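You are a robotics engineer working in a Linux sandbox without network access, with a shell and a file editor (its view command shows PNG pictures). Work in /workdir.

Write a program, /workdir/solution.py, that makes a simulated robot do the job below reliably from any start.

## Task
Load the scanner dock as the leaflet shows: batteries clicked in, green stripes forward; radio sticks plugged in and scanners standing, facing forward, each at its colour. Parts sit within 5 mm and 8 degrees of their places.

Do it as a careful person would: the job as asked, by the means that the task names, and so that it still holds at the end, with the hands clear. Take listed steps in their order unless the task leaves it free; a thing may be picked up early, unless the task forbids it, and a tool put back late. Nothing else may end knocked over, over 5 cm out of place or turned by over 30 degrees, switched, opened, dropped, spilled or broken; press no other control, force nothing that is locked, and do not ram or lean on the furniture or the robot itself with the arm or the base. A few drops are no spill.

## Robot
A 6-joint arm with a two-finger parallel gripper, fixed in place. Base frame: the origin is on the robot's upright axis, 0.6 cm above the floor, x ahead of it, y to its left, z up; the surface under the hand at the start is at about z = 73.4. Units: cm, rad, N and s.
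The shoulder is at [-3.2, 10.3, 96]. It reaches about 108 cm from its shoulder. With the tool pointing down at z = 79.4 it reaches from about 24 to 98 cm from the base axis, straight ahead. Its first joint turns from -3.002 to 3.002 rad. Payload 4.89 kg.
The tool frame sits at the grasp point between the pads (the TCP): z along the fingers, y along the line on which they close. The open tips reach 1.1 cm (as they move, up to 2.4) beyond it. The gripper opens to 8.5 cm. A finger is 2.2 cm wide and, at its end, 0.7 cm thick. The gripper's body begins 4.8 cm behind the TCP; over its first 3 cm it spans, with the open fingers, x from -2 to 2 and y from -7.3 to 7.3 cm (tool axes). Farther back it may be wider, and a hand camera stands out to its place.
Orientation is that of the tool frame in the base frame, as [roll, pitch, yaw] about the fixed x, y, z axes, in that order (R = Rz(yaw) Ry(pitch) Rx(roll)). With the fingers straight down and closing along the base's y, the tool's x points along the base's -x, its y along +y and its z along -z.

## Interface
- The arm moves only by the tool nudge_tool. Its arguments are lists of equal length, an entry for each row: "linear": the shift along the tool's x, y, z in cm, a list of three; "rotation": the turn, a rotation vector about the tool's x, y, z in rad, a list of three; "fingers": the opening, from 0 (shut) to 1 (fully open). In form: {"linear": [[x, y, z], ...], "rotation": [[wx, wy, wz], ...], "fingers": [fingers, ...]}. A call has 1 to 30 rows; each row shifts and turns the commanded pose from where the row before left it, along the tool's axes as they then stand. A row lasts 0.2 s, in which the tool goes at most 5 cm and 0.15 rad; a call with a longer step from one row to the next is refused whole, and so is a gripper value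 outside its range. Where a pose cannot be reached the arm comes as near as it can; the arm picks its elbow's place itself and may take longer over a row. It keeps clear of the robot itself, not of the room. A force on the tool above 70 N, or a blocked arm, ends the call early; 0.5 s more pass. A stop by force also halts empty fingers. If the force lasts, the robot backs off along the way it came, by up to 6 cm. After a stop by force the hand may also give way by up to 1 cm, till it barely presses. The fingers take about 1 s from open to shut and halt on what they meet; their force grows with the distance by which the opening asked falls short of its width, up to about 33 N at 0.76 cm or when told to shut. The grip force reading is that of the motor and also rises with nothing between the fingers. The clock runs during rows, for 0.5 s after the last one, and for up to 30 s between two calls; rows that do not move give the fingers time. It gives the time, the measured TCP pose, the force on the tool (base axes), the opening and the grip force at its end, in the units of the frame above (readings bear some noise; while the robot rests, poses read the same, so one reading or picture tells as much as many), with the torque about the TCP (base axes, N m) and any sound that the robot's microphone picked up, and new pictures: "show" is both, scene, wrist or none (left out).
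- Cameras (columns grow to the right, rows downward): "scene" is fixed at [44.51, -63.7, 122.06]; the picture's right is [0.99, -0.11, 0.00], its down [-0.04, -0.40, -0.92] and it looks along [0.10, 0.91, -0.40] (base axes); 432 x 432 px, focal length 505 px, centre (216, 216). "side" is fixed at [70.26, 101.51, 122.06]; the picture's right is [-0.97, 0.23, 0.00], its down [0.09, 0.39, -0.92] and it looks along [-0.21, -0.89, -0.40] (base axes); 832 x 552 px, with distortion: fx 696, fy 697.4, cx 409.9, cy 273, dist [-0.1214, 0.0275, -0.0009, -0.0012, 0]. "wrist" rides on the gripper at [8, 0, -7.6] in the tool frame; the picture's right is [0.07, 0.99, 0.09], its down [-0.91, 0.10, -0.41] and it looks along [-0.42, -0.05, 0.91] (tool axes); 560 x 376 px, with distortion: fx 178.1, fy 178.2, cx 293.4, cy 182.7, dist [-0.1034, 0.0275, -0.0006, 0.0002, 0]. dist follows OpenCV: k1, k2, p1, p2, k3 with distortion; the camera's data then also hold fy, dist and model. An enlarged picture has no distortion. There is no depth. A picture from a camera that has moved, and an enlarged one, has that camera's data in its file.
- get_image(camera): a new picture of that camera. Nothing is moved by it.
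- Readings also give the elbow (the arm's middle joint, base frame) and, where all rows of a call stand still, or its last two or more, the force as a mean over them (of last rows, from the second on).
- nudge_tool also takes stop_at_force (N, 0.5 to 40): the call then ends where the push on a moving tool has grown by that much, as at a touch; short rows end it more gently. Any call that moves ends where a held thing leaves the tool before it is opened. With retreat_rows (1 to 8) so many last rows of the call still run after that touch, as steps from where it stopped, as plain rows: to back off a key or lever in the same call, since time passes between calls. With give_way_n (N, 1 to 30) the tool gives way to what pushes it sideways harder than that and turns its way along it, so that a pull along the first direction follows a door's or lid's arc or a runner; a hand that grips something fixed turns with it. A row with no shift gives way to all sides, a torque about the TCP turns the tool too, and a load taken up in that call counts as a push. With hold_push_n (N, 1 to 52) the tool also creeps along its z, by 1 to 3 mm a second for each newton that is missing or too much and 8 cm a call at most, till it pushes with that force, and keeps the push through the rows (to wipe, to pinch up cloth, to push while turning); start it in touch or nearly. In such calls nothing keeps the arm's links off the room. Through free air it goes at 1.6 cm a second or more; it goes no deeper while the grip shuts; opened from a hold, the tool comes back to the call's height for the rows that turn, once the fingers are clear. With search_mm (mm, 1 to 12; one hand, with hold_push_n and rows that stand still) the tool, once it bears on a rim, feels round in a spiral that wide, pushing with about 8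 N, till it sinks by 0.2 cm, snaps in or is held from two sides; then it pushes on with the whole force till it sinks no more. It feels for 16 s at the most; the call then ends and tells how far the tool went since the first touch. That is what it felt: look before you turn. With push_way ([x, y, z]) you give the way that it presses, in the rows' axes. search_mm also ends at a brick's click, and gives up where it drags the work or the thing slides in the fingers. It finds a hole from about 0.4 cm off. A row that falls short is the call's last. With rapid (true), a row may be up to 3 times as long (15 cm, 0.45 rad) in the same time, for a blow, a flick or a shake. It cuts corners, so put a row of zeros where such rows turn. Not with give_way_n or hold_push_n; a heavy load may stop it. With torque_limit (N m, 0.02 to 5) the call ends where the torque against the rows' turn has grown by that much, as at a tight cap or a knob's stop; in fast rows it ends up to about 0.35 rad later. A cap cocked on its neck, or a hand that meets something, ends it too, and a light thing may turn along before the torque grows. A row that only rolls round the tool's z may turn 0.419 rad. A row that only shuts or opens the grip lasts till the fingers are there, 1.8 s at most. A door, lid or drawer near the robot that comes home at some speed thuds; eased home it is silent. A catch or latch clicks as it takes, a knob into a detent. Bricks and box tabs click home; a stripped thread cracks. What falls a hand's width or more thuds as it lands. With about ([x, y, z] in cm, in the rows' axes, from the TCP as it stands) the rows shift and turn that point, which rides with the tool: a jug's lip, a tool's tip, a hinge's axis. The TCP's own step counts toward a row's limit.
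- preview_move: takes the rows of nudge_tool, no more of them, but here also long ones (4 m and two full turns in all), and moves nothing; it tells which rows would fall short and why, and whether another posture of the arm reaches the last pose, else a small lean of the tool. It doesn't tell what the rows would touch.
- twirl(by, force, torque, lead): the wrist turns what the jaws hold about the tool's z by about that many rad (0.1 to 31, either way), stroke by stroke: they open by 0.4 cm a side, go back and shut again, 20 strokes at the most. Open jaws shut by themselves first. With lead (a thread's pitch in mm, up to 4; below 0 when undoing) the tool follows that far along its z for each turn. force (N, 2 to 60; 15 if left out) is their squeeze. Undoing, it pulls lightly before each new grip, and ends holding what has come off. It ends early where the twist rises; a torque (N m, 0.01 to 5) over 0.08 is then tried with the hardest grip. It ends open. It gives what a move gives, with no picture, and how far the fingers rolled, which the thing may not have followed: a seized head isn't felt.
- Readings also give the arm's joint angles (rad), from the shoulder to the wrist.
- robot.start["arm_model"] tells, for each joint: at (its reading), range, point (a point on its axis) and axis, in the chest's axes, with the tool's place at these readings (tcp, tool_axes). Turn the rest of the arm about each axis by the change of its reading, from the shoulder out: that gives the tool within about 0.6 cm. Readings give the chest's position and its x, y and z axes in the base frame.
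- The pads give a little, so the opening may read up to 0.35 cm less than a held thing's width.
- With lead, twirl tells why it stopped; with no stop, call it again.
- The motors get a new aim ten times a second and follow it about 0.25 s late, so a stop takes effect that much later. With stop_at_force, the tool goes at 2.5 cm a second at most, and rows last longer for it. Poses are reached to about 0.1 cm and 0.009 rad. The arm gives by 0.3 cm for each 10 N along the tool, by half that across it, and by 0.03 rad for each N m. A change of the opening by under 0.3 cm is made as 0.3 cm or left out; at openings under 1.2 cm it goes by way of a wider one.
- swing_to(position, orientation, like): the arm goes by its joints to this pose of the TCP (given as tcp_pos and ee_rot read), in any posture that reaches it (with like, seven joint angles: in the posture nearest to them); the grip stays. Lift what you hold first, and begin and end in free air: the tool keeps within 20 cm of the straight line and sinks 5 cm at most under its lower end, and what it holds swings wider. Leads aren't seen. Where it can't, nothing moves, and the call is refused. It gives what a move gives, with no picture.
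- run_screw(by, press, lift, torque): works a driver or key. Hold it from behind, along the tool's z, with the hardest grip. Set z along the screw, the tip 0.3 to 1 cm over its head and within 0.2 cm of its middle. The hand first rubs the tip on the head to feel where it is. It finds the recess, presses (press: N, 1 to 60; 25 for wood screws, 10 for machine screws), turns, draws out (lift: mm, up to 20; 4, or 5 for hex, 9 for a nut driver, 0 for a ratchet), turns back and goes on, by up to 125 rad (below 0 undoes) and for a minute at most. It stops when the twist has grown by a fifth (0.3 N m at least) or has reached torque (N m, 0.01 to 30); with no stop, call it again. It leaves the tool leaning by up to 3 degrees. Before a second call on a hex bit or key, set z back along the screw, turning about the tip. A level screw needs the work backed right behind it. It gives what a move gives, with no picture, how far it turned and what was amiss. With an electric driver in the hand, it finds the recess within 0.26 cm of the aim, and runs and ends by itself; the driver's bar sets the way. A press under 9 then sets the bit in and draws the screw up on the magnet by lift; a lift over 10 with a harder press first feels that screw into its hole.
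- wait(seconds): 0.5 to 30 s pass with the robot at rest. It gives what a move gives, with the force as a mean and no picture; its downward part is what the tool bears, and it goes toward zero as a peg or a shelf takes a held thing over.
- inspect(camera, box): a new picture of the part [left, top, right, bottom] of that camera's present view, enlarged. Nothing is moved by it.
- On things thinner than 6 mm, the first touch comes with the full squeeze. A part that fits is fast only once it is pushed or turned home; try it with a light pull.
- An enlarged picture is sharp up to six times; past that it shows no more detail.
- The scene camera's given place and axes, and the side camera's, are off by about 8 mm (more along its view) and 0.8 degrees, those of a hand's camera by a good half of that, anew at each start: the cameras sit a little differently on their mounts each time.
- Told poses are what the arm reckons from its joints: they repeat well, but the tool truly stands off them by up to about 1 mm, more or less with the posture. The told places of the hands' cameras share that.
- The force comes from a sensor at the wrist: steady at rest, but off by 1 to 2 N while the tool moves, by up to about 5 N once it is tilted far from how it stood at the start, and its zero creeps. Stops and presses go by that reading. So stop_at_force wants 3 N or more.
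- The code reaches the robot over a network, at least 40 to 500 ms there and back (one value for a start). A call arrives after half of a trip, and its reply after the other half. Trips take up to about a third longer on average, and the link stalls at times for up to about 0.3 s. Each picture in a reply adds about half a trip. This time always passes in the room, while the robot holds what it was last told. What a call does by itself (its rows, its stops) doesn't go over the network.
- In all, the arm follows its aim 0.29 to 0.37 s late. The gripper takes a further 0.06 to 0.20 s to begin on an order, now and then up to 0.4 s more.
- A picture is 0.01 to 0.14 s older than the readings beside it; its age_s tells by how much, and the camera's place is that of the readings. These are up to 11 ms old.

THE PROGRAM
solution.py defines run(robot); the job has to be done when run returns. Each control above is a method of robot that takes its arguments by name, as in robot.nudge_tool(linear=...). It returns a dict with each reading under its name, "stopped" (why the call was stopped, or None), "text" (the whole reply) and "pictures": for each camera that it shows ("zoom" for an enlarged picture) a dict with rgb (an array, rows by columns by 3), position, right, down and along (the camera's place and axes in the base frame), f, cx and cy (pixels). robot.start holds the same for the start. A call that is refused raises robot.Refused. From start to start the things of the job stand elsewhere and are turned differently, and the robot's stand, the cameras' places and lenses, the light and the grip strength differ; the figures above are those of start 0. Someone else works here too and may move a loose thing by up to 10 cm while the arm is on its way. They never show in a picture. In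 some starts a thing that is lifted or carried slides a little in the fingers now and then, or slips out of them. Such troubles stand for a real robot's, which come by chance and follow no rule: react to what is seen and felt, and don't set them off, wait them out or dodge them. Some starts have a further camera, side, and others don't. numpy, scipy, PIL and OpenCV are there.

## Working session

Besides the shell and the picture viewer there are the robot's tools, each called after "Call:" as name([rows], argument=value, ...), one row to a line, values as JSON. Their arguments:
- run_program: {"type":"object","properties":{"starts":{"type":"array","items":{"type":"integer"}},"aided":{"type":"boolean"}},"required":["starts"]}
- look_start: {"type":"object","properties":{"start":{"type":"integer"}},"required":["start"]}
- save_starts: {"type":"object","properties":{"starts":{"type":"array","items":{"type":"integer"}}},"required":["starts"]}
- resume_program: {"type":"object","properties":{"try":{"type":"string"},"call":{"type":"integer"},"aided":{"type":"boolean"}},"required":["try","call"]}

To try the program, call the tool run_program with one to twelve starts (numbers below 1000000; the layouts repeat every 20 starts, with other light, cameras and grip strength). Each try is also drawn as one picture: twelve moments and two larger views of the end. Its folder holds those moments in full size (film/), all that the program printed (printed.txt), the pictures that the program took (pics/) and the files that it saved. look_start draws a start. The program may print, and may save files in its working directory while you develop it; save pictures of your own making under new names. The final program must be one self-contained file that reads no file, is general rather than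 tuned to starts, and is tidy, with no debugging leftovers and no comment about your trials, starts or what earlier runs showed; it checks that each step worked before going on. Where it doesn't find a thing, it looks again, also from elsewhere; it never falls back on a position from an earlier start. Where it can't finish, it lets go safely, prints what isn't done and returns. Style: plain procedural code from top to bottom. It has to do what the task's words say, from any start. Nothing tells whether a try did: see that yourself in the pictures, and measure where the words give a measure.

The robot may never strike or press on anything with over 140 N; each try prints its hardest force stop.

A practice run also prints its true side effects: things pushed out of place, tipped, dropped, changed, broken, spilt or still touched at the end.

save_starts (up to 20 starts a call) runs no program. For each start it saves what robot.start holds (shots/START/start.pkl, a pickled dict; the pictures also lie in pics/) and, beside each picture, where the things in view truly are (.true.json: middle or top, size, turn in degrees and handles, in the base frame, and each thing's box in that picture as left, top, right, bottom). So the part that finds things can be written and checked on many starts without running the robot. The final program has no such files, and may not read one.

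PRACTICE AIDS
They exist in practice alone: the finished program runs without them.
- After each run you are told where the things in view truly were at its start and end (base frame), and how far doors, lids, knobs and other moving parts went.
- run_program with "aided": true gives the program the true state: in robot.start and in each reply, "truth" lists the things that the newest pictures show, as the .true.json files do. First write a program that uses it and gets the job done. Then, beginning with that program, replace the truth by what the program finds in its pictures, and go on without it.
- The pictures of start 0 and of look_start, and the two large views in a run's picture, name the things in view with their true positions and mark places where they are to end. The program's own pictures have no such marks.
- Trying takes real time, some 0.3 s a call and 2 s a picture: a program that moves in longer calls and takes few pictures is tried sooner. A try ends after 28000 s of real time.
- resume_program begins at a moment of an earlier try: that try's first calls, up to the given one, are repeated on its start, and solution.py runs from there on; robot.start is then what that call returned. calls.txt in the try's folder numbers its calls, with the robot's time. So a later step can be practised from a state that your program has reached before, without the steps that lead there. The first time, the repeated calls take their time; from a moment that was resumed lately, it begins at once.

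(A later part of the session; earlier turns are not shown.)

```bash
cd /workdir && cat runs/008_start3/out.txt | head -200 && wc -l core.py dev.py
```

```text
   3.4 find dock False [0.19] pic0 sup[] 
  10.5 find dock False [None] pic1 sup[] 
  18.6 find dock True [0.84] pic2 sup[0.92] [69.53 13.12 77.46] yaw -77.9 tilt 0.1 ERR [ 0.23  0.22 -0.24] yaw 0.1 truetilt 0
  43.8 calib True pic7 sup[0.98, 0.98] [ 0.09 -0.04 -0.39] [ 0.0003 -0.0074  0.0007] [69.28 12.92 77.69] yaw -78.0 tilt 0.1 ERR [-0.02  0.02 -0.01] yaw -0.0 truetilt 0
  51.0 find tray False [0.26, None] pic8 sup[] 
  51.0 find holder False [0.32, 0.38] pic8 sup[0.26] 
  60.8 find tray True [0.5, 0.82] pic9 sup[0.96] [ 69.16 -17.75  75.67] yaw -83.0 tilt 0.1 ERR [-0.04  0.05 -0.03] yaw -0.0 truetilt 0
  60.8 find holder False [0.2, 0.23] pic9 sup[] 
  70.7 find holder True [0.42, 0.8] pic10 sup[0.93] [74.97 42.99 76.04] yaw -97.3 tilt 0.0 ERR [ 0.07 -0.11 -0.06] yaw -0.3 truetilt 0
  82.9 examine battery 1 True False pic12 sup[0.92, 0.75] [ 71.47 -12.08  78.32] yaw -79.8 tilt 179.5 ERR [-0.03  0.02  0.02] yaw 179.2 truetilt 0 seat 26.01 3.136
  93.6 examine battery 1 True False pic14 sup[0.92, 0.8] [ 71.49 -12.09  78.33] yaw -79.8 tilt 179.6 ERR [-0.01  0.01  0.03] yaw 179.2 truetilt 0 seat 26.02 3.138
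 105.5 examine battery 1 True False pic16 sup[0.76, 0.65] [ 71.45 -12.11  78.33] yaw -79.9 tilt 179.1 ERR [-0.05 -0.01  0.03] yaw 179.1 truetilt 0 seat 26.04 3.128
 117.0 examine battery 1 True False pic18 sup[0.88, 0.75] [ 71.47 -12.11  78.28] yaw -79.8 tilt 179.6 ERR [-0.03 -0.01 -0.02] yaw 179.2 truetilt 0 seat 26.03 3.136
 128.8 examine battery 1 True False pic20 sup[0.79, 0.68] [ 71.46 -12.11  78.31] yaw -79.9 tilt 179.5 ERR [-0.04 -0.01  0.01] yaw 179.1 truetilt 0 seat 26.03 3.134
 140.6 examine battery 1 True False pic22 sup[0.76, 0.65] [ 71.46 -12.1   78.31] yaw -79.9 tilt 179.2 ERR [-0.04  0.    0.01] yaw 179.1 truetilt 0 seat 26.02 3.130
 148.4 examine battery 2 True True pic24 sup[0.71, 0.8] [ 72.13 -17.47  78.33] yaw -83.0 tilt 0.9 ERR [-0.07 -0.07  0.03] yaw 0.0 truetilt 0 seat 36.42 0.088
 148.4    plan pitch 0 width 2.0 open 4.4 dock True [[23.5, 1.0, 0.0, 0.0], [23.8, 1.4, 0.0, 0.0]]
 160.5    picked pic25 sup[0.92] 1.99 [ 0.02 -0.    6.04] [-0.1  0. ]
 166.5    grip pic26 sup[0.83, 0.83] [-0.05  0.02  6.11] [-0.4 -0.1] [67.4  17.99 86.41] yaw -78.3 tilt 0.7 ERR [-0.   -0.11  0.01] yaw -0.3 truetilt 1
 166.5    hover pic27 sup[0.97] [69.26 12.85 77.66] yaw -78.0 tilt 0.1 ERR [-0.04 -0.05 -0.04] yaw -0.0 truetilt 0
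 173.9       rows {'stop_at_force': 6} [71.26, 18.87, 84.94] [0.3, -0.4, -5.4] 1.99 ['TOUCH'] h=1.26
 175.8       rows {'hold_push_n': 12} [71.29, 18.87, 84.51] [-2.9, -1.0, 8.9] 1.99 [] h=0.83
 177.8       rows {'hold_push_n': 20} [71.3, 18.89, 83.99] [-3.0, -0.7, 11.9] 1.99 [] h=0.31
 179.8       rows {'hold_push_n': 28} [71.28, 18.85, 83.66] [-7.8, -2.4, 26.2] 1.99 ['heard: snap'] h=-0.02
 179.8    inserted True
 198.6 examine battery 2 True False pic29 sup[0.79, 0.75] [71.36 18.87 80.93] yaw -78.5 tilt 178.2 ERR [ 0.06 -0.03  0.03] yaw -0.5 truetilt 0 seat 6.66 3.110
 211.8 examine battery 2 True False pic31 sup[0.81, 0.79] [71.39 18.9  80.91] yaw -78.5 tilt 177.3 ERR [0.09 0.   0.01] yaw -0.5 truetilt 0 seat 6.64 3.094
 224.0 examine battery 2 True False pic33 sup[0.85, 0.87] [71.42 18.9  80.93] yaw -78.4 tilt 177.2 ERR [0.12 0.   0.03] yaw -0.4 truetilt 0 seat 6.66 3.091
 236.6 examine battery 2 True False pic35 sup[0.72, 0.72] [71.46 18.94 80.91] yaw -78.4 tilt 175.5 ERR [0.16 0.04 0.01] yaw -0.4 truetilt 0 seat 6.64 3.063
 249.1 examine battery 2 True False pic37 sup[0.9, 0.88] [71.34 18.88 80.92] yaw -78.5 tilt 178.6 ERR [ 0.04 -0.02  0.02] yaw -0.5 truetilt 0 seat 6.65 3.116
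 262.3 examine battery 3 True False pic39 sup[0.85, 0.68] [ 72.81 -22.81  78.32] yaw -83.1 tilt 178.8 ERR [-0.09 -0.01  0.02] yaw 179.9 truetilt 0 seat 31.32 3.123
 280.8 examine battery 3 True False pic41 sup[0.92, 0.92] [ 72.81 -22.83  78.37] yaw -82.8 tilt 179.8 ERR [-0.09 -0.03  0.07] yaw -179.8 truetilt 0 seat 31.35 3.139
 300.6 examine battery 3 True False pic43 sup[0.92, 0.92] [ 72.81 -22.82  78.36] yaw -82.8 tilt 179.8 ERR [-0.09 -0.02  0.06] yaw -179.8 truetilt 0 seat 31.33 3.139
 320.4 examine battery 3 True False pic45 sup[0.93, 0.93] [ 72.85 -22.8   78.34] yaw -82.9 tilt 179.8 ERR [-0.05 -0.    0.04] yaw -179.9 truetilt 0 seat 31.31 3.138
 340.4 examine battery 3 True False pic47 sup[0.9, 0.9] [ 72.82 -22.82  78.36] yaw -83.0 tilt 180.0 ERR [-0.08 -0.02  0.06] yaw -180.0 truetilt 0 seat 31.33 3.141
 360.2 examine battery 3 True False pic49 sup[0.92, 0.92] [ 72.82 -22.8   78.34] yaw -83.0 tilt 179.7 ERR [-0.08 -0.    0.04] yaw -180.0 truetilt 0 seat 31.31 3.138
 367.6 examine blue stick True True pic51 sup[0.92, 0.92] [ 65.69 -14.72  77.48] yaw -82.2 tilt 1.9 ERR [-0.11 -0.02  0.08] yaw -179.2 truetilt 0 seat 21.53 1.498
 367.6    plan pitch 0 width 1.1 open 3.5 dock True [[30.1, 1.0, 0.0, 0.0], [31.0, -0.3, 0.0, 0.0]]
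 380.5    picked pic52 sup[0.74] 1.07 [-0.04 -0.    4.89] [-0.1  0. ]
 387.6    grip pic53 sup[0.74, 0.74] [-0.03  0.02  4.93] [-1.   0.2] [66.91  6.73 82.99] yaw 11.9 tilt 1.0 ERR [ 0.01  0.03 -0.01] yaw 179.9 truetilt 0
 387.6    hover pic54 sup[0.97] [69.35 12.9  77.71] yaw -78.0 tilt 0.1 ERR [0.05 0.   0.01] yaw 0.0 truetilt 0
 397.0       rows {'stop_at_force': 6} [66.84, 6.7, 82.14] [-0.2, -0.4, -3.0] 1.07 ['TOUCH'] h=0.52
 399.0       rows {'hold_push_n': 12} [66.86, 6.7, 81.71] [-2.9, 0.5, 5.6] 1.07 ['heard: snap'] h=0.09
 399.0    inserted True
 409.9 examine blue stick True True pic56 sup[0.72, 0.72] [66.94  6.79 79.3 ] yaw 11.3 tilt 1.2 ERR [0.04 0.09 0.1 ] yaw 179.3 truetilt 1 seat 0.15 0.024
 417.5 examine yellow stick True True pic58 sup[0.88, 0.87] [ 66.55 -21.68  77.51] yaw -81.9 tilt 3.1 ERR [-0.15  0.02  0.11] yaw -178.9 truetilt 0 seat 39.26 1.503
 417.5    plan pitch 0 width 1.1 open 3.5 dock True [[26.7, 0.9, 0.0, 0.0], [31.0, -0.1, 0.0, 0.0]]
 429.4    picked pic59 sup[0.71] 1.07 [ 0.03 -0.    4.81] [-0.1  0. ]
 436.7    grip pic60 sup[0.78, 0.78] [-0.05  0.02  4.87] [0.8 0.2] [64.7  17.51 82.98] yaw 11.8 tilt 0.8 ERR [-0.    0.01 -0.02] yaw 179.8 truetilt 1
 436.7    hover pic61 sup[0.91] [69.3  12.91 77.71] yaw -78.0 tilt 0.2 ERR [0.   0.01 0.01] yaw -0.0 truetilt 0
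 443.5       rows {'stop_at_force': 6} [64.65, 17.49, 82.17] [-0.3, -0.1, -3.0] 1.07 ['TOUCH'] h=0.59
 445.5       rows {'hold_push_n': 12} [64.66, 17.49, 82.21] [-3.6, -0.9, 10.9] 1.07 [] h=0.63
 445.5    grip pic62 sup[0.6, 0.64] [0.07 0.02 4.73] [0.4 0.4] [64.54 17.51 79.93] yaw 11.9 tilt 0.1 ERR [-0.06  0.01  0.13] yaw 179.9 truetilt 0
 453.9       rows {'stop_at_force': 6} [64.75, 17.5, 82.42] [-0.6, 0.0, 0.6] 1.07 ['TOUCH'] h=0.98
 455.9       rows {'hold_push_n': 12} [64.75, 17.5, 82.42] [-3.1, -0.3, 11.2] 1.07 [] h=0.98
 455.9    grip pic63 sup[0.63, 0.61] [0.16 0.01 4.79] [-0.9  0.5] [64.6  17.51 80.08] yaw 11.9 tilt 1.4 ERR [-0.1   0.01  0.08] yaw 179.9 truetilt 1
 462.9       rows {'stop_at_force': 6} [64.63, 17.48, 82.39] [-0.7, 0.0, 0.0] 1.07 ['TOUCH'] h=0.89
 464.9       rows {'hold_push_n': 12} [64.63, 17.48, 82.38] [-3.8, 0.0, 10.8] 1.07 [] h=0.88
 464.9    grip pic64 sup[0.61, 0.61] [ 0.14 -0.01  4.76] [-0.7  0.6] [64.56 17.49 80.07] yaw 12.3 tilt 0.3 ERR [-0.14 -0.01  0.07] yaw -179.7 truetilt 2
 468.6       rows {'stop_at_force': 6} [64.78, 17.51, 82.42] [0.0, 0.4, 0.0] 1.07 ['TOUCH'] h=0.95
 470.6       rows {'hold_push_n': 12} [64.77, 17.5, 82.42] [-3.0, -0.3, 10.8] 1.07 [] h=0.95
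 470.6    grip pic65 sup[0.62, 0.62] [ 0.02 -0.    4.78] [0.8 0.6] [64.74 17.55 80.09] yaw 11.8 tilt 1.5 ERR [-0.06 -0.05  0.09] yaw 179.8 truetilt 2
 479.1       rows {'stop_at_force': 6} [64.74, 17.65, 82.4] [-1.2, 0.0, -0.4] 1.07 ['TOUCH'] h=0.91
 481.2       rows {'hold_push_n': 12} [64.73, 17.64, 82.39] [-3.7, -0.4, 10.3] 1.07 [] h=0.90
 481.2    grip pic66 sup[0.52, 0.52] [-0.01 -0.02  4.8 ] [0.9 0.6] [64.65 17.67 80.04] yaw 11.9 tilt 0.3 ERR [-0.05 -0.03  0.04] yaw 179.9 truetilt 1
 488.3       rows {'stop_at_force': 6} [64.68, 17.46, 82.06] [-0.2, -0.5, -2.9] 1.07 ['TOUCH'] h=0.55
 490.3       rows {'hold_push_n': 12} [64.7, 17.46, 81.95] [-3.9, -0.8, 10.2] 1.07 [] h=0.44
 492.2       rows {'hold_push_n': 20} [64.69, 17.47, 81.55] [-5.3, -0.9, 15.3] 1.07 ['heard: snap'] h=0.04
 492.2    inserted True
 509.4 examine yellow stick True True pic68 sup[0.75, 0.75] [64.62 17.52 79.2 ] yaw 12.0 tilt 0.2 ERR [0.02 0.02 0.1 ] yaw -180.0 truetilt 1 seat 0.05 0.004
 519.3 examine yellow scanner True True pic70 sup[0.79, 0.78] [72.35 38.64 82.89] yaw -97.5 tilt 0.8 ERR [ 0.05  0.04 -0.01] yaw -0.5 truetilt 0 seat 14.38 0.339
 519.3    plan pitch 0 width 5.4 open 7.8 dock True [[13.8, 0.5, 0.0, 0.0], [23.3, -0.0, 0.0, 0.0]]
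 532.8    picked pic71 sup[0.88] 5.4 [-1.46  0.   14.25] [-0.1 -0. ]
 538.6    grip pic72 sup[0.88, 0.88] [-1.41 -0.04 14.25] [-0.4  0.2] [66.81 25.03 92.03] yaw -78.2 tilt 0.3 ERR [0.01 0.13 0.03] yaw -0.2 truetilt 1
 538.6    hover pic73 sup[0.84] [69.26 12.91 77.69] yaw -78.1 tilt 0.1 ERR [-0.04  0.01 -0.01] yaw -0.1 truetilt 0
 549.6       rows {'stop_at_force': 6} [67.4, 25.19, 91.83] [-0.2, 0.0, -0.3] 5.4 ['TOUCH'] h=0.00
 549.6    inserted False
 559.3 examine yellow scanner True True pic75 sup[0.66, 0.66] [66.89 24.99 85.6 ] yaw -77.9 tilt 0.3 ERR [-0.01 -0.01  0.1 ] yaw 0.1 truetilt 0 seat 0.11 0.005
 567.4 examine blue scanner True True pic77 sup[0.79, 0.79] [73.54 48.14 82.91] yaw -97.5 tilt 0.4 ERR [0.04 0.04 0.01] yaw -0.5 truetilt 0 seat 46.78 0.339
 567.4    plan pitch 0 width 5.4 open 7.8 dock True [[7.6, 0.6, 0.0, 0.0], [23.1, -0.4, 0.0, 0.0]]
 580.5    picked pic78 sup[0.84] 5.4 [-1.45 -0.   14.18] [-0.1  0. ]
 589.9    grip pic79 sup[0.86, 0.87] [-1.35  0.02 14.22] [-0.4  0.3] [71.91  0.78 91.96] yaw -77.9 tilt 0.3 ERR [ 0.01  0.08 -0.04] yaw 0.1 truetilt 1
 589.9    hover pic80 sup[0.84] [69.36 12.94 77.68] yaw -78.0 tilt 0.2 ERR [ 0.06  0.04 -0.02] yaw -0.0 truetilt 0
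 600.9       rows {'stop_at_force': 6} [72.6, 0.84, 91.74] [-0.6, 0.4, 0.4] 5.4 ['TOUCH'] h=-0.02
 600.9    inserted False
 610.3 examine blue scanner True True pic82 sup[0.84, 0.84] [72.05  0.76 85.54] yaw -78.4 tilt 0.1 ERR [-0.05 -0.04  0.04] yaw -0.4 truetilt 0 seat 0.11 0.007
 610.3 cpu 17.085643105
  927 core.py
   62 dev.py
  989 total
```

```bash
cd /workdir && sed -n 1,420p core.py
```

```text
"""Load the scanner dock: three batteries, then two radio sticks, then two scanners.

Things are found by fitting their outlines to pictures from the wrist camera. Poses are 4 x 4
matrices, lengths are in cm. A thing's frame lies in the middle of its foot, and its front is -y.
"""
from itertools import product

import cv2
import numpy as np
from numpy.linalg import inv, norm
from scipy.spatial.transform import Rotation

X, Y, Z = np.eye(3)
DARK, YELLOW, BLUE, GREEN, LIGHT, ANY = range(6)
COLOUR_NAMES = {YELLOW: "yellow", BLUE: "blue"}
ROUGH_TABLE_HEIGHT = 74.0
FULL_OPENING = 8.5
FIXTURE_SIZES = {"dock": (32, 13.2, 3.2), "tray": (18, 12, 2.6), "holder": (18, 12, 3.4)}
POCKET_FLOOR = 0.6
POCKETS = {"battery": ("tray", [(-5.4, 3), (0, 3), (5.4, 3)]),
           "stick": ("tray", [(-3.5, -3), (3.5, -3)]),
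           "scanner": ("holder", [(-4.8, 0), (4.8, 0)])}
GRIP_POINTS = {"battery": (0, 0, 4.7), "stick": (0, 0, 3.5), "scanner": (0, -1.5, 13.2)}


# ---------------------------------------------------------------- poses

def shift(offset):
    pose = np.eye(4)
    pose[:3, 3] = offset
    return pose


def turn(rotation_vector):
    pose = np.eye(4)
    pose[:3, :3] = Rotation.from_rotvec(rotation_vector).as_matrix()
    return pose


def turn_about(point, rotation_vector):
    return shift(point) @ turn(rotation_vector) @ shift(-np.asarray(point))


def apply(pose, points):
    return np.asarray(points) @ pose[:3, :3].T + pose[:3, 3]


def rotation_of(pose):
    return Rotation.from_matrix(pose[:3, :3]).as_rotvec()


def heading(vector):
    return np.arctan2(vector[1], vector[0])


def unit(vectors):
    return vectors / (norm(vectors, axis=-1, keepdims=True) + 1e-12)


def hand_down(yaw, pitch=0.0):
    """The tool pointing down with its camera towards yaw; a negative pitch lowers the camera."""
    return turn(yaw * Z) @ turn(np.pi * X) @ turn(pitch * Y)


# ---------------------------------------------------------------- models of the things

def stations(half_length):
    count = int(np.clip(3 + 5 * half_length, 3, 12))
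    return half_length * np.linspace(-0.85, 0.85, count)


def solid(centre, size, colour, radius=0.0):
    """A box with rounded edges. An edge sample holds point, direction, two normals, radius, colour."""
    centre, half, axes = np.array(centre, float), np.array(size) / 2, np.eye(3)
    core, edges = half - radius, []
    for axis, sign_a, sign_b in product(range(3), (-1, 1), (-1, 1)):
        a, b = sign_a * axes[axis - 2], sign_b * axes[axis - 1]
        for along in stations(core[axis]):
            edges.append([*(centre + (a + b) * core + along * axes[axis]), *axes[axis], *a, *b, radius, colour])
    return {"centre": centre, "half": half, "radius": radius, "colour": colour, "edges": np.array(edges)}


def mark(centre, size, colour, normal):
    """Edge samples of a flat rectangle on a face."""
    half, axes, edges = np.array(size) / 2, np.eye(3), []
    first, second = np.flatnonzero(half)
    for (axis, other), sign in product([(first, second), (second, first)], (-1, 1)):
        outward = sign * axes[other]
        for along in stations(half[axis]):
            edges.append([*(centre + outward * half + along * axes[axis]), *axes[axis], *normal, *outward, 0, colour])
    return np.array(edges)


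def shapes_of(kind, colour):
    """The solids and marks of a kind of thing; the first solid is its main body."""
    if kind == "battery":
        return [solid((0, 0, 3.3), (3.6, 2, 6.6), DARK, 0.23)], [mark((0, -1.01, 5.26), (3, 0, 1.75), GREEN, -Y)]
    if kind == "stick":
        return ([solid((0, 0, 2.9), (2, 1.1, 4), colour, 0.25), solid((0, 0, 0.45), (1.2, 0.45, 0.9), ANY, 0.1)],
                [mark((0, 0.565 * side, 4.03), (1.6, 0, 0.74), ANY, side * Y) for side in (-1, 1)])
    if kind == "scanner":
        return ([solid((0, -1.93, 13.5), (5.4, 9, 4.6), colour, 1.5), solid((0, -6, 13.5), (5.6, 1.4, 4.8), DARK, 0.6),
                 solid((0, 0, 1.8), (4, 4.8, 3.6), DARK, 0.6),
                 dict(solid((0, -0.5, 7.4), (3.4, 4.4, 7.6), DARK), edges=np.zeros((0, 14)))],
                [mark((0, -6.72, 13.5), (4, 0, 2.4), ANY, -Y), mark((0, 0.82, 15.86), (1.6, 0.7, 0), ANY, Z)])
    size = FIXTURE_SIZES[kind]
    if kind != "dock":
        return [solid((0, 0, size[2] / 2), size, DARK)], []
    solids, marks = [dict(solid((0, 0, size[2] / 2), size, LIGHT, 0.6), edges=np.zeros((0, 14)))], []
    for side, tint in ((-1, YELLOW), (1, BLUE)):
        solids.append(solid((12.4 * side, 2.2, 4.9), (5.35, 6.15, 3.4), tint))
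        marks.append(mark((5.5 * side, -3.6, 3.23), (4, 3.2, 0), tint, Z))
        marks.append(mark((5.5 * side, -3.6, 3.23), (2.6, 2, 0), LIGHT, Z))
    for x in (-5.4, 0, 5.4):
        solids.append(solid((x, 3.2, 4.5), (4.6, 3.02, 2.6), DARK))
        marks.append(mark((x, 1.67, 4.39), (2.4, 0, 0.87), GREEN, -Y))
    return solids, marks


def new_thing(name, kind, colour=DARK, pose=np.eye(4), stands_in=None):
    solids, marks = shapes_of(kind, colour)
    return {"name": name, "kind": kind, "colour": colour, "pose": pose, "stands_in": stands_in,
            "solids": solids, "marks": marks}


def hand_boxes(opening):
    """Opposite corners, in the tool frame, of boxes around fingers, links, body, camera and wrist."""
    tip, inner = finger_reach(opening), opening / 2
    finger = [[(-1.1, inner, tip - 3.8), (1.1, inner + 0.75, tip)],
              [(-0.8, inner + 0.7, tip - 4.0), (0.8, inner + 1.5, tip - 0.5)],
              [(-2, inner, tip - 5.5), (2, inner + 2.6, tip - 3.5)],
              [(-2, inner, -9), (2, min(inner + 4.2, 7.3), tip - 5.5)]]
    body = [[(-2, -4, -7.8), (2, 4, -4.8)], [(-6.2, -3.9, -19), (3.9, 3.9, -7.6)],
            [(6.3, -2, -11.5), (11, 2, -7.7)], [(-6, -6, -30), (6, 6, -19)]]
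    return np.concatenate([finger, np.multiply(finger, (1, -1, 1)), body])


def finger_reach(opening):
    return np.interp(opening, (0, 2, 5.4, 7, FULL_OPENING), (2.4, 2.35, 2.0, 1.6, 1.1))


def boxes_of(thing, inset=0.0):
    return np.array([[s["centre"] + sign * (s["half"] - inset * (0.05 + s["radius"])) for sign in (-1, 1)]
                     for s in thing["solids"]])


def box_points(boxes, count=2):
    """A grid of points through each of the boxes."""
    shares = np.array(list(product(np.linspace(0, 1, count), repeat=3)))
    return (boxes[:, :1] + shares * (boxes[:, 1:] - boxes[:, :1])).reshape(-1, 3)


def middle(thing):
    return apply(thing["pose"], thing["solids"][0]["centre"])


def contents(job, fixture):
    return [thing for thing in job["things"].values() if thing["stands_in"] == fixture["name"]]


def set_pose(job, thing, pose):
    """Note a thing's new pose; what stands in it goes along."""
    change = pose @ inv(thing["pose"])
    for moved in [thing, *contents(job, thing)]:
        moved["pose"] = change @ moved["pose"]


# ---------------------------------------------------------------- moving the arm

def tool_pose(reading):
    pose = shift(reading["tcp_pos"])
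    pose[:3, :3] = Rotation.from_euler("xyz", reading["ee_rot"]).as_matrix()
    return pose


def arm_dimensions(start):
    model = start["arm_model"]
    point, axis = np.array(model["point"]), np.array(model["axis"])
    return {"base": point[0] + start["chest position"],
            "offset": (point[5] - point[0]) @ axis[1],
            "span": sum(norm(np.cross(point[b] - point[a], axis[1])) for a, b in ((1, 3), (3, 4))),
            "wrist": abs((point[6] - point[5]) @ axis[5]),
            "hand": (model["tcp"] - point[5]) @ axis[6]}


def posture(job, pose):
    """For a tool pose: how far the arm could still stretch, the last joint's angle, the sideways lean."""
    arm, rot = job["arm"], pose[:3, :3]
    wrist = pose[:3, 3] - arm["hand"] * rot[:, 2] - arm["base"]
    swing = heading(wrist) - np.arcsin(min(arm["offset"] / norm(wrist[:2]), 1))
    across = turn(swing * Z)[:3, 1]
    link = unit(np.cross(rot[:, 2], across))
    spare = arm["span"] - norm(np.cross(wrist - arm["wrist"] * link, across))
    return spare, np.arctan2(link @ rot[:, 1], -link @ rot[:, 0]), abs(rot[:, 2] @ across)


def reachable(job, pose):
    spare, roll, lean = posture(job, pose)
    return spare > 1.0 and abs(roll) < 2.85 and lean < 0.9


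def within_reach(job, pose):
    """The pose, drawn towards the robot as far as the arm's length demands."""
    inward = -unit((pose[:3, 3] - job["arm"]["base"]) * (1, 1, 0))
    for _ in range(60):
        if posture(job, pose)[0] > 1.0:
            break
        pose = shift(0.5 * inward) @ pose
    return pose


def run_rows(job, poses, **options):
    """Take the tool through the poses, one row each, and keep track of what it holds."""
    steps = [inv(a) @ b for a, b in zip([job["tool"], *poses], poses)]
    reply = job["robot"].nudge_tool(linear=[step[:3, 3].tolist() for step in steps],
                                    rotation=[rotation_of(step).tolist() for step in steps],
                                    fingers=[job["opening"] / FULL_OPENING] * len(steps), **options)
    job["tool"], job["width"] = tool_pose(reply), reply["width"]
    part = job["held"]
    if part:
        part["pose"] = job["tool"] @ part["in_hand"]
        if reply["width"] < part["gripped_width"] - 0.4 or "left the tool" in (reply["stopped"] or ""):
            job["held"] = None
            raise RuntimeError("it slipped out of the fingers")
    return reply


def line(job, start, goal, pace):
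    """Poses along a straight line, turning the way round that the last joint allows."""
    yaw, goal_yaw = heading(start[:3, 1]), heading(goal[:3, 1])
    lean = turn(-yaw * Z) @ turn(rotation_of(start))
    tipping = rotation_of(inv(lean) @ turn(-goal_yaw * Z) @ goal)
    spin = goal_yaw - yaw
    spin -= 2 * np.pi * np.round((spin + posture(job, goal)[1] - posture(job, start)[1]) / (2 * np.pi))
    way = goal[:3, 3] - start[:3, 3]
    count = int(max(norm(way) / pace, (abs(spin) + norm(tipping)) / 0.13)) + 1
    return [shift(start[:3, 3] + share * way) @ turn((yaw + share * spin) * Z) @ lean @ turn(share * tipping)
            for share in np.arange(1, count + 1) / count]


def move(job, goal, pace=4.0):
    """Go straight to the goal through free air."""
    for _ in range(6):
        poses = line(job, job["tool"], goal, pace)
        reply = run_rows(job, poses[:30])
        if reply["stopped"]:
            raise RuntimeError("the arm was " + reply["stopped"])
        if len(poses) <= 30 and norm(job["tool"][:3, 3] - goal[:3, 3]) < 0.5:
            return
    raise RuntimeError("the arm did not reach its goal")


def feel_towards(job, goal, force):
    """Go slowly to the goal; tell whether something was touched on the way."""
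    return bool(run_rows(job, line(job, job["tool"], goal, 2.0), stop_at_force=force)["stopped"])


def set_fingers(job, opening):
    job["opening"] = min(opening, FULL_OPENING)
    run_rows(job, [job["tool"]] * 2)


def hang(job, pose):
    """How far the hand and its load reach below the TCP."""
    points = box_points(hand_boxes(job["width"]))
    if job["held"]:
        points = np.vstack([points, apply(job["held"]["in_hand"], box_points(boxes_of(job["held"])))])
    return max(2.4, -(points @ pose[2, :3]).min())


def skyline(job, start, end):
    """The height of the tallest thing near the way between two points."""
    way, top = np.linspace(start[:2], end[:2], 20), job["table"]
    for thing in job["things"].values():
        if thing is not job["held"]:
            points = apply(thing["pose"], box_points(boxes_of(thing), 3))
            near = norm(points[:, None, :2] - way, axis=2).min(axis=1) < 13
            top = points[near, 2].max(initial=top)
    return top


def travel(job, goal):
    """Rise above all that is in the way, cross over with the hand upright, and come down to the goal."""
    start = job["tool"]
    upright = [shift(pose[:3, 3]) @ hand_down(heading(pose[:3, 1]) + np.pi / 2) for pose in (start, goal)]
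    stops = [start, goal] if norm(rotation_of(inv(start) @ goal)) < 0.3 else [start, *upright, goal]
    height = skyline(job, start[:3, 3], goal[:3, 3]) + 2.5 + max(hang(job, pose) for pose in stops)
    for pose in stops:
        stop = within_reach(job, shift(max(height - pose[2, 3], 0) * Z) @ pose)
        change = inv(job["tool"]) @ stop
        if norm(change[:3, 3]) > 0.5 or norm(rotation_of(change)) > 0.05:
            move(job, stop)
    if norm(job["tool"][:3, 3] - goal[:3, 3]) > 0.2:
        move(job, goal)


# ---------------------------------------------------------------- pictures

def camera_pose(picture):
    pose = shift(picture["position"])
    axes = np.column_stack([picture["right"], picture["down"], picture["along"]])
    pose[:3, :3] = Rotation.from_matrix(axes).as_matrix()
    return pose


def white_of(rgb):
    """The colour of the pale table, against which all other colours are judged."""
    pixels = rgb.reshape(-1, 3).astype(np.float32)
    level = pixels.min(axis=1)
    low, high = np.percentile(level, (70, 92))
    return np.median(pixels[(level >= low) & (level <= high)], axis=0)


def ramp(values, zero, one):
    return np.clip((values - zero) / (one - zero), 0, 1)


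def colour_maps(image):
    """How well each pixel fits each of the colours, from 0 to 1."""
    red, green, blue = np.moveaxis(image, 2, 0)
    level = image.max(axis=2) + 0.05
    maps = np.ones((ANY + 1, *level.shape), np.float32)
    maps[YELLOW] = ramp((np.minimum(red, 1.2 * green) - blue) / level, 0.2, 0.35)
    maps[BLUE] = ramp((blue - np.maximum(red, green)) / level, 0.14, 0.25)
    maps[GREEN] = ramp((green - np.maximum(red, blue)) / level, 0.08, 0.18)
    maps[DARK] = ramp(level, 0.8, 0.6) * ramp(np.ptp(image, axis=2) / level, 0.36, 0.22)
    maps[LIGHT] = 1 - maps[:LIGHT].max(axis=0)
    return maps


def develop(job, picture):
    """Turn an enlarged wrist picture into a view that things can be fitted to."""
    image = cv2.GaussianBlur(picture["rgb"].astype(np.float32), (0, 0), 0.8) / job["white"]
    return {"image": image, "colours": colour_maps(cv2.GaussianBlur(image, (0, 0), 0.8)),
            "grain": np.median(norm(image[:, 2:] - image[:, :-2], axis=2)),
            "camera": camera_pose(picture), "f": picture["f"],
            "centre": np.array([picture["cx"], picture["cy"]]) - 0.5,
            "tool": job["tool"], "width": job["width"]}


def look(job, point, radius):
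    """A view of what lies within about that radius of the point."""
    lens = job["lens"]
    seen = apply(inv(job["tool"] @ job["mount"]), point)
    ray = seen[:2] / seen[2]
    k1, k2 = lens.get("dist", (0, 0))[:2]
    pixel = ray * (1 + k1 * (ray @ ray) + k2 * (ray @ ray) ** 2) * lens["f"] + (lens["cx"], lens["cy"])
    size = np.array(lens["rgb"].shape[1::-1])
    half = size * np.clip(radius / seen[2] * lens["f"] / size[1], 0.09, 0.45)
    pixel = np.clip(pixel, half, size - half)
    box = np.concatenate([pixel - half, pixel + half]).round().astype(int).tolist()
    return develop(job, job["robot"].inspect(camera="wrist", box=box)["pictures"]["zoom"])


def vantage(job, point, yaws, height, side=0.0, pitches=(0, -0.3, -0.6)):
    """A tool pose that far above the point, from which the camera sees it clear of the fingers."""
    spot = shift((0.25 * height - 6, -side, -height))
    yaws = [*yaws, heading(job["arm"]["base"] - point)]
    poses = [shift(point) @ hand_down(yaw, pitch) @ spot for pitch in pitches for yaw in yaws]
    good = [pose for pose in poses if reachable(job, pose) and overhang(job, pose) < 2]
    return good[0] if good else within_reach(job, poses[-1])


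def look_from(job, pose, point, radius):
    travel(job, pose)
    return look(job, point, radius)


# ---------------------------------------------------------------- fitting models to views

def project(job, view, points):
    seen = apply(inv(view["camera"] @ job["mount_error"]), points)
    return seen[..., :2] / np.maximum(seen[..., 2:], 0.1) * view["f"] + view["centre"]


def read(image, pixels):
    index = np.clip(np.rint(pixels).astype(int), 0, np.array(image.shape[1::-1]) - 1)
    return image[index[..., 1], index[..., 0]]


def read_colour(view, pixels, colours):
    index = np.clip(np.rint(pixels).astype(int), 0, np.array(view["image"].shape[1::-1]) - 1)
    return view["colours"][colours, index[..., 1], index[..., 0]]


def in_picture(view, pixels):
    return ((pixels > 3) & (pixels < np.array(view["image"].shape[1::-1]) - 4)).all(axis=-1)


def hidden(points, eye, pose, boxes):
    """Which of the points lie behind one of the boxes, as seen from the eye."""
    back = inv(pose)
    points = apply(back, points)[:, None, None]
    shares = (boxes - points) / (apply(back, eye) - points + 1e-9)
    enter, leave = shares.min(axis=2).max(axis=2), shares.max(axis=2).min(axis=2)
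    return (np.minimum(leave, 0.8) > np.maximum(enter, 0)).any(axis=1)


def outline(thing, eye, soft_edges):
    """Points on the edges of a thing that face the eye: place, direction, outward way and colour within."""
    rot, eye = thing["pose"][:3, :3], apply(inv(thing["pose"]), eye)
    edges = np.vstack([s["edges"] for s in thing["solids"]] + thing["marks"])
    flat = np.arange(len(edges)) >= sum(len(s["edges"]) for s in thing["solids"])
    point, along, a, b, radius = edges[:, :3], edges[:, 3:6], edges[:, 6:9], edges[:, 9:12], edges[:, 12]
    over_a, over_b = ((eye - point) * a).sum(axis=1), ((eye - point) * b).sum(axis=1)
    sees_a, sees_b = over_a > radius, over_b > radius
    graze = np.arccos(np.minimum(radius / np.hypot(over_a, over_b), 1))
    angle = np.where(sees_a & sees_b, np.pi / 4, np.arctan2(over_b, over_a) + np.where(sees_a, graze, -graze))
    angle = np.where(flat, np.pi / 2, angle)[:, None]
    outward = np.cos(angle) * a + np.sin(angle) * b
    shown = np.where(soft_edges | (radius == 0), sees_a | sees_b, sees_a ^ sees_b)
    shown = np.where(flat, over_a > 0.2 * norm(eye - point, axis=1), shown)
    point = apply(thing["pose"], point + radius[:, None] * outward)
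    return np.column_stack([point, along @ rot.T, outward @ rot.T, edges[:, 13]])[shown]


def visible_edges(job, view, group, soft_edges=False):
    """The outline of a group of things, less what is hidden: points, their normals in the picture, colours."""
    eye = (view["camera"] @ job["mount_error"])[:3, 3]
    edges = np.vstack([outline(thing, eye, soft_edges) for thing in group])
```

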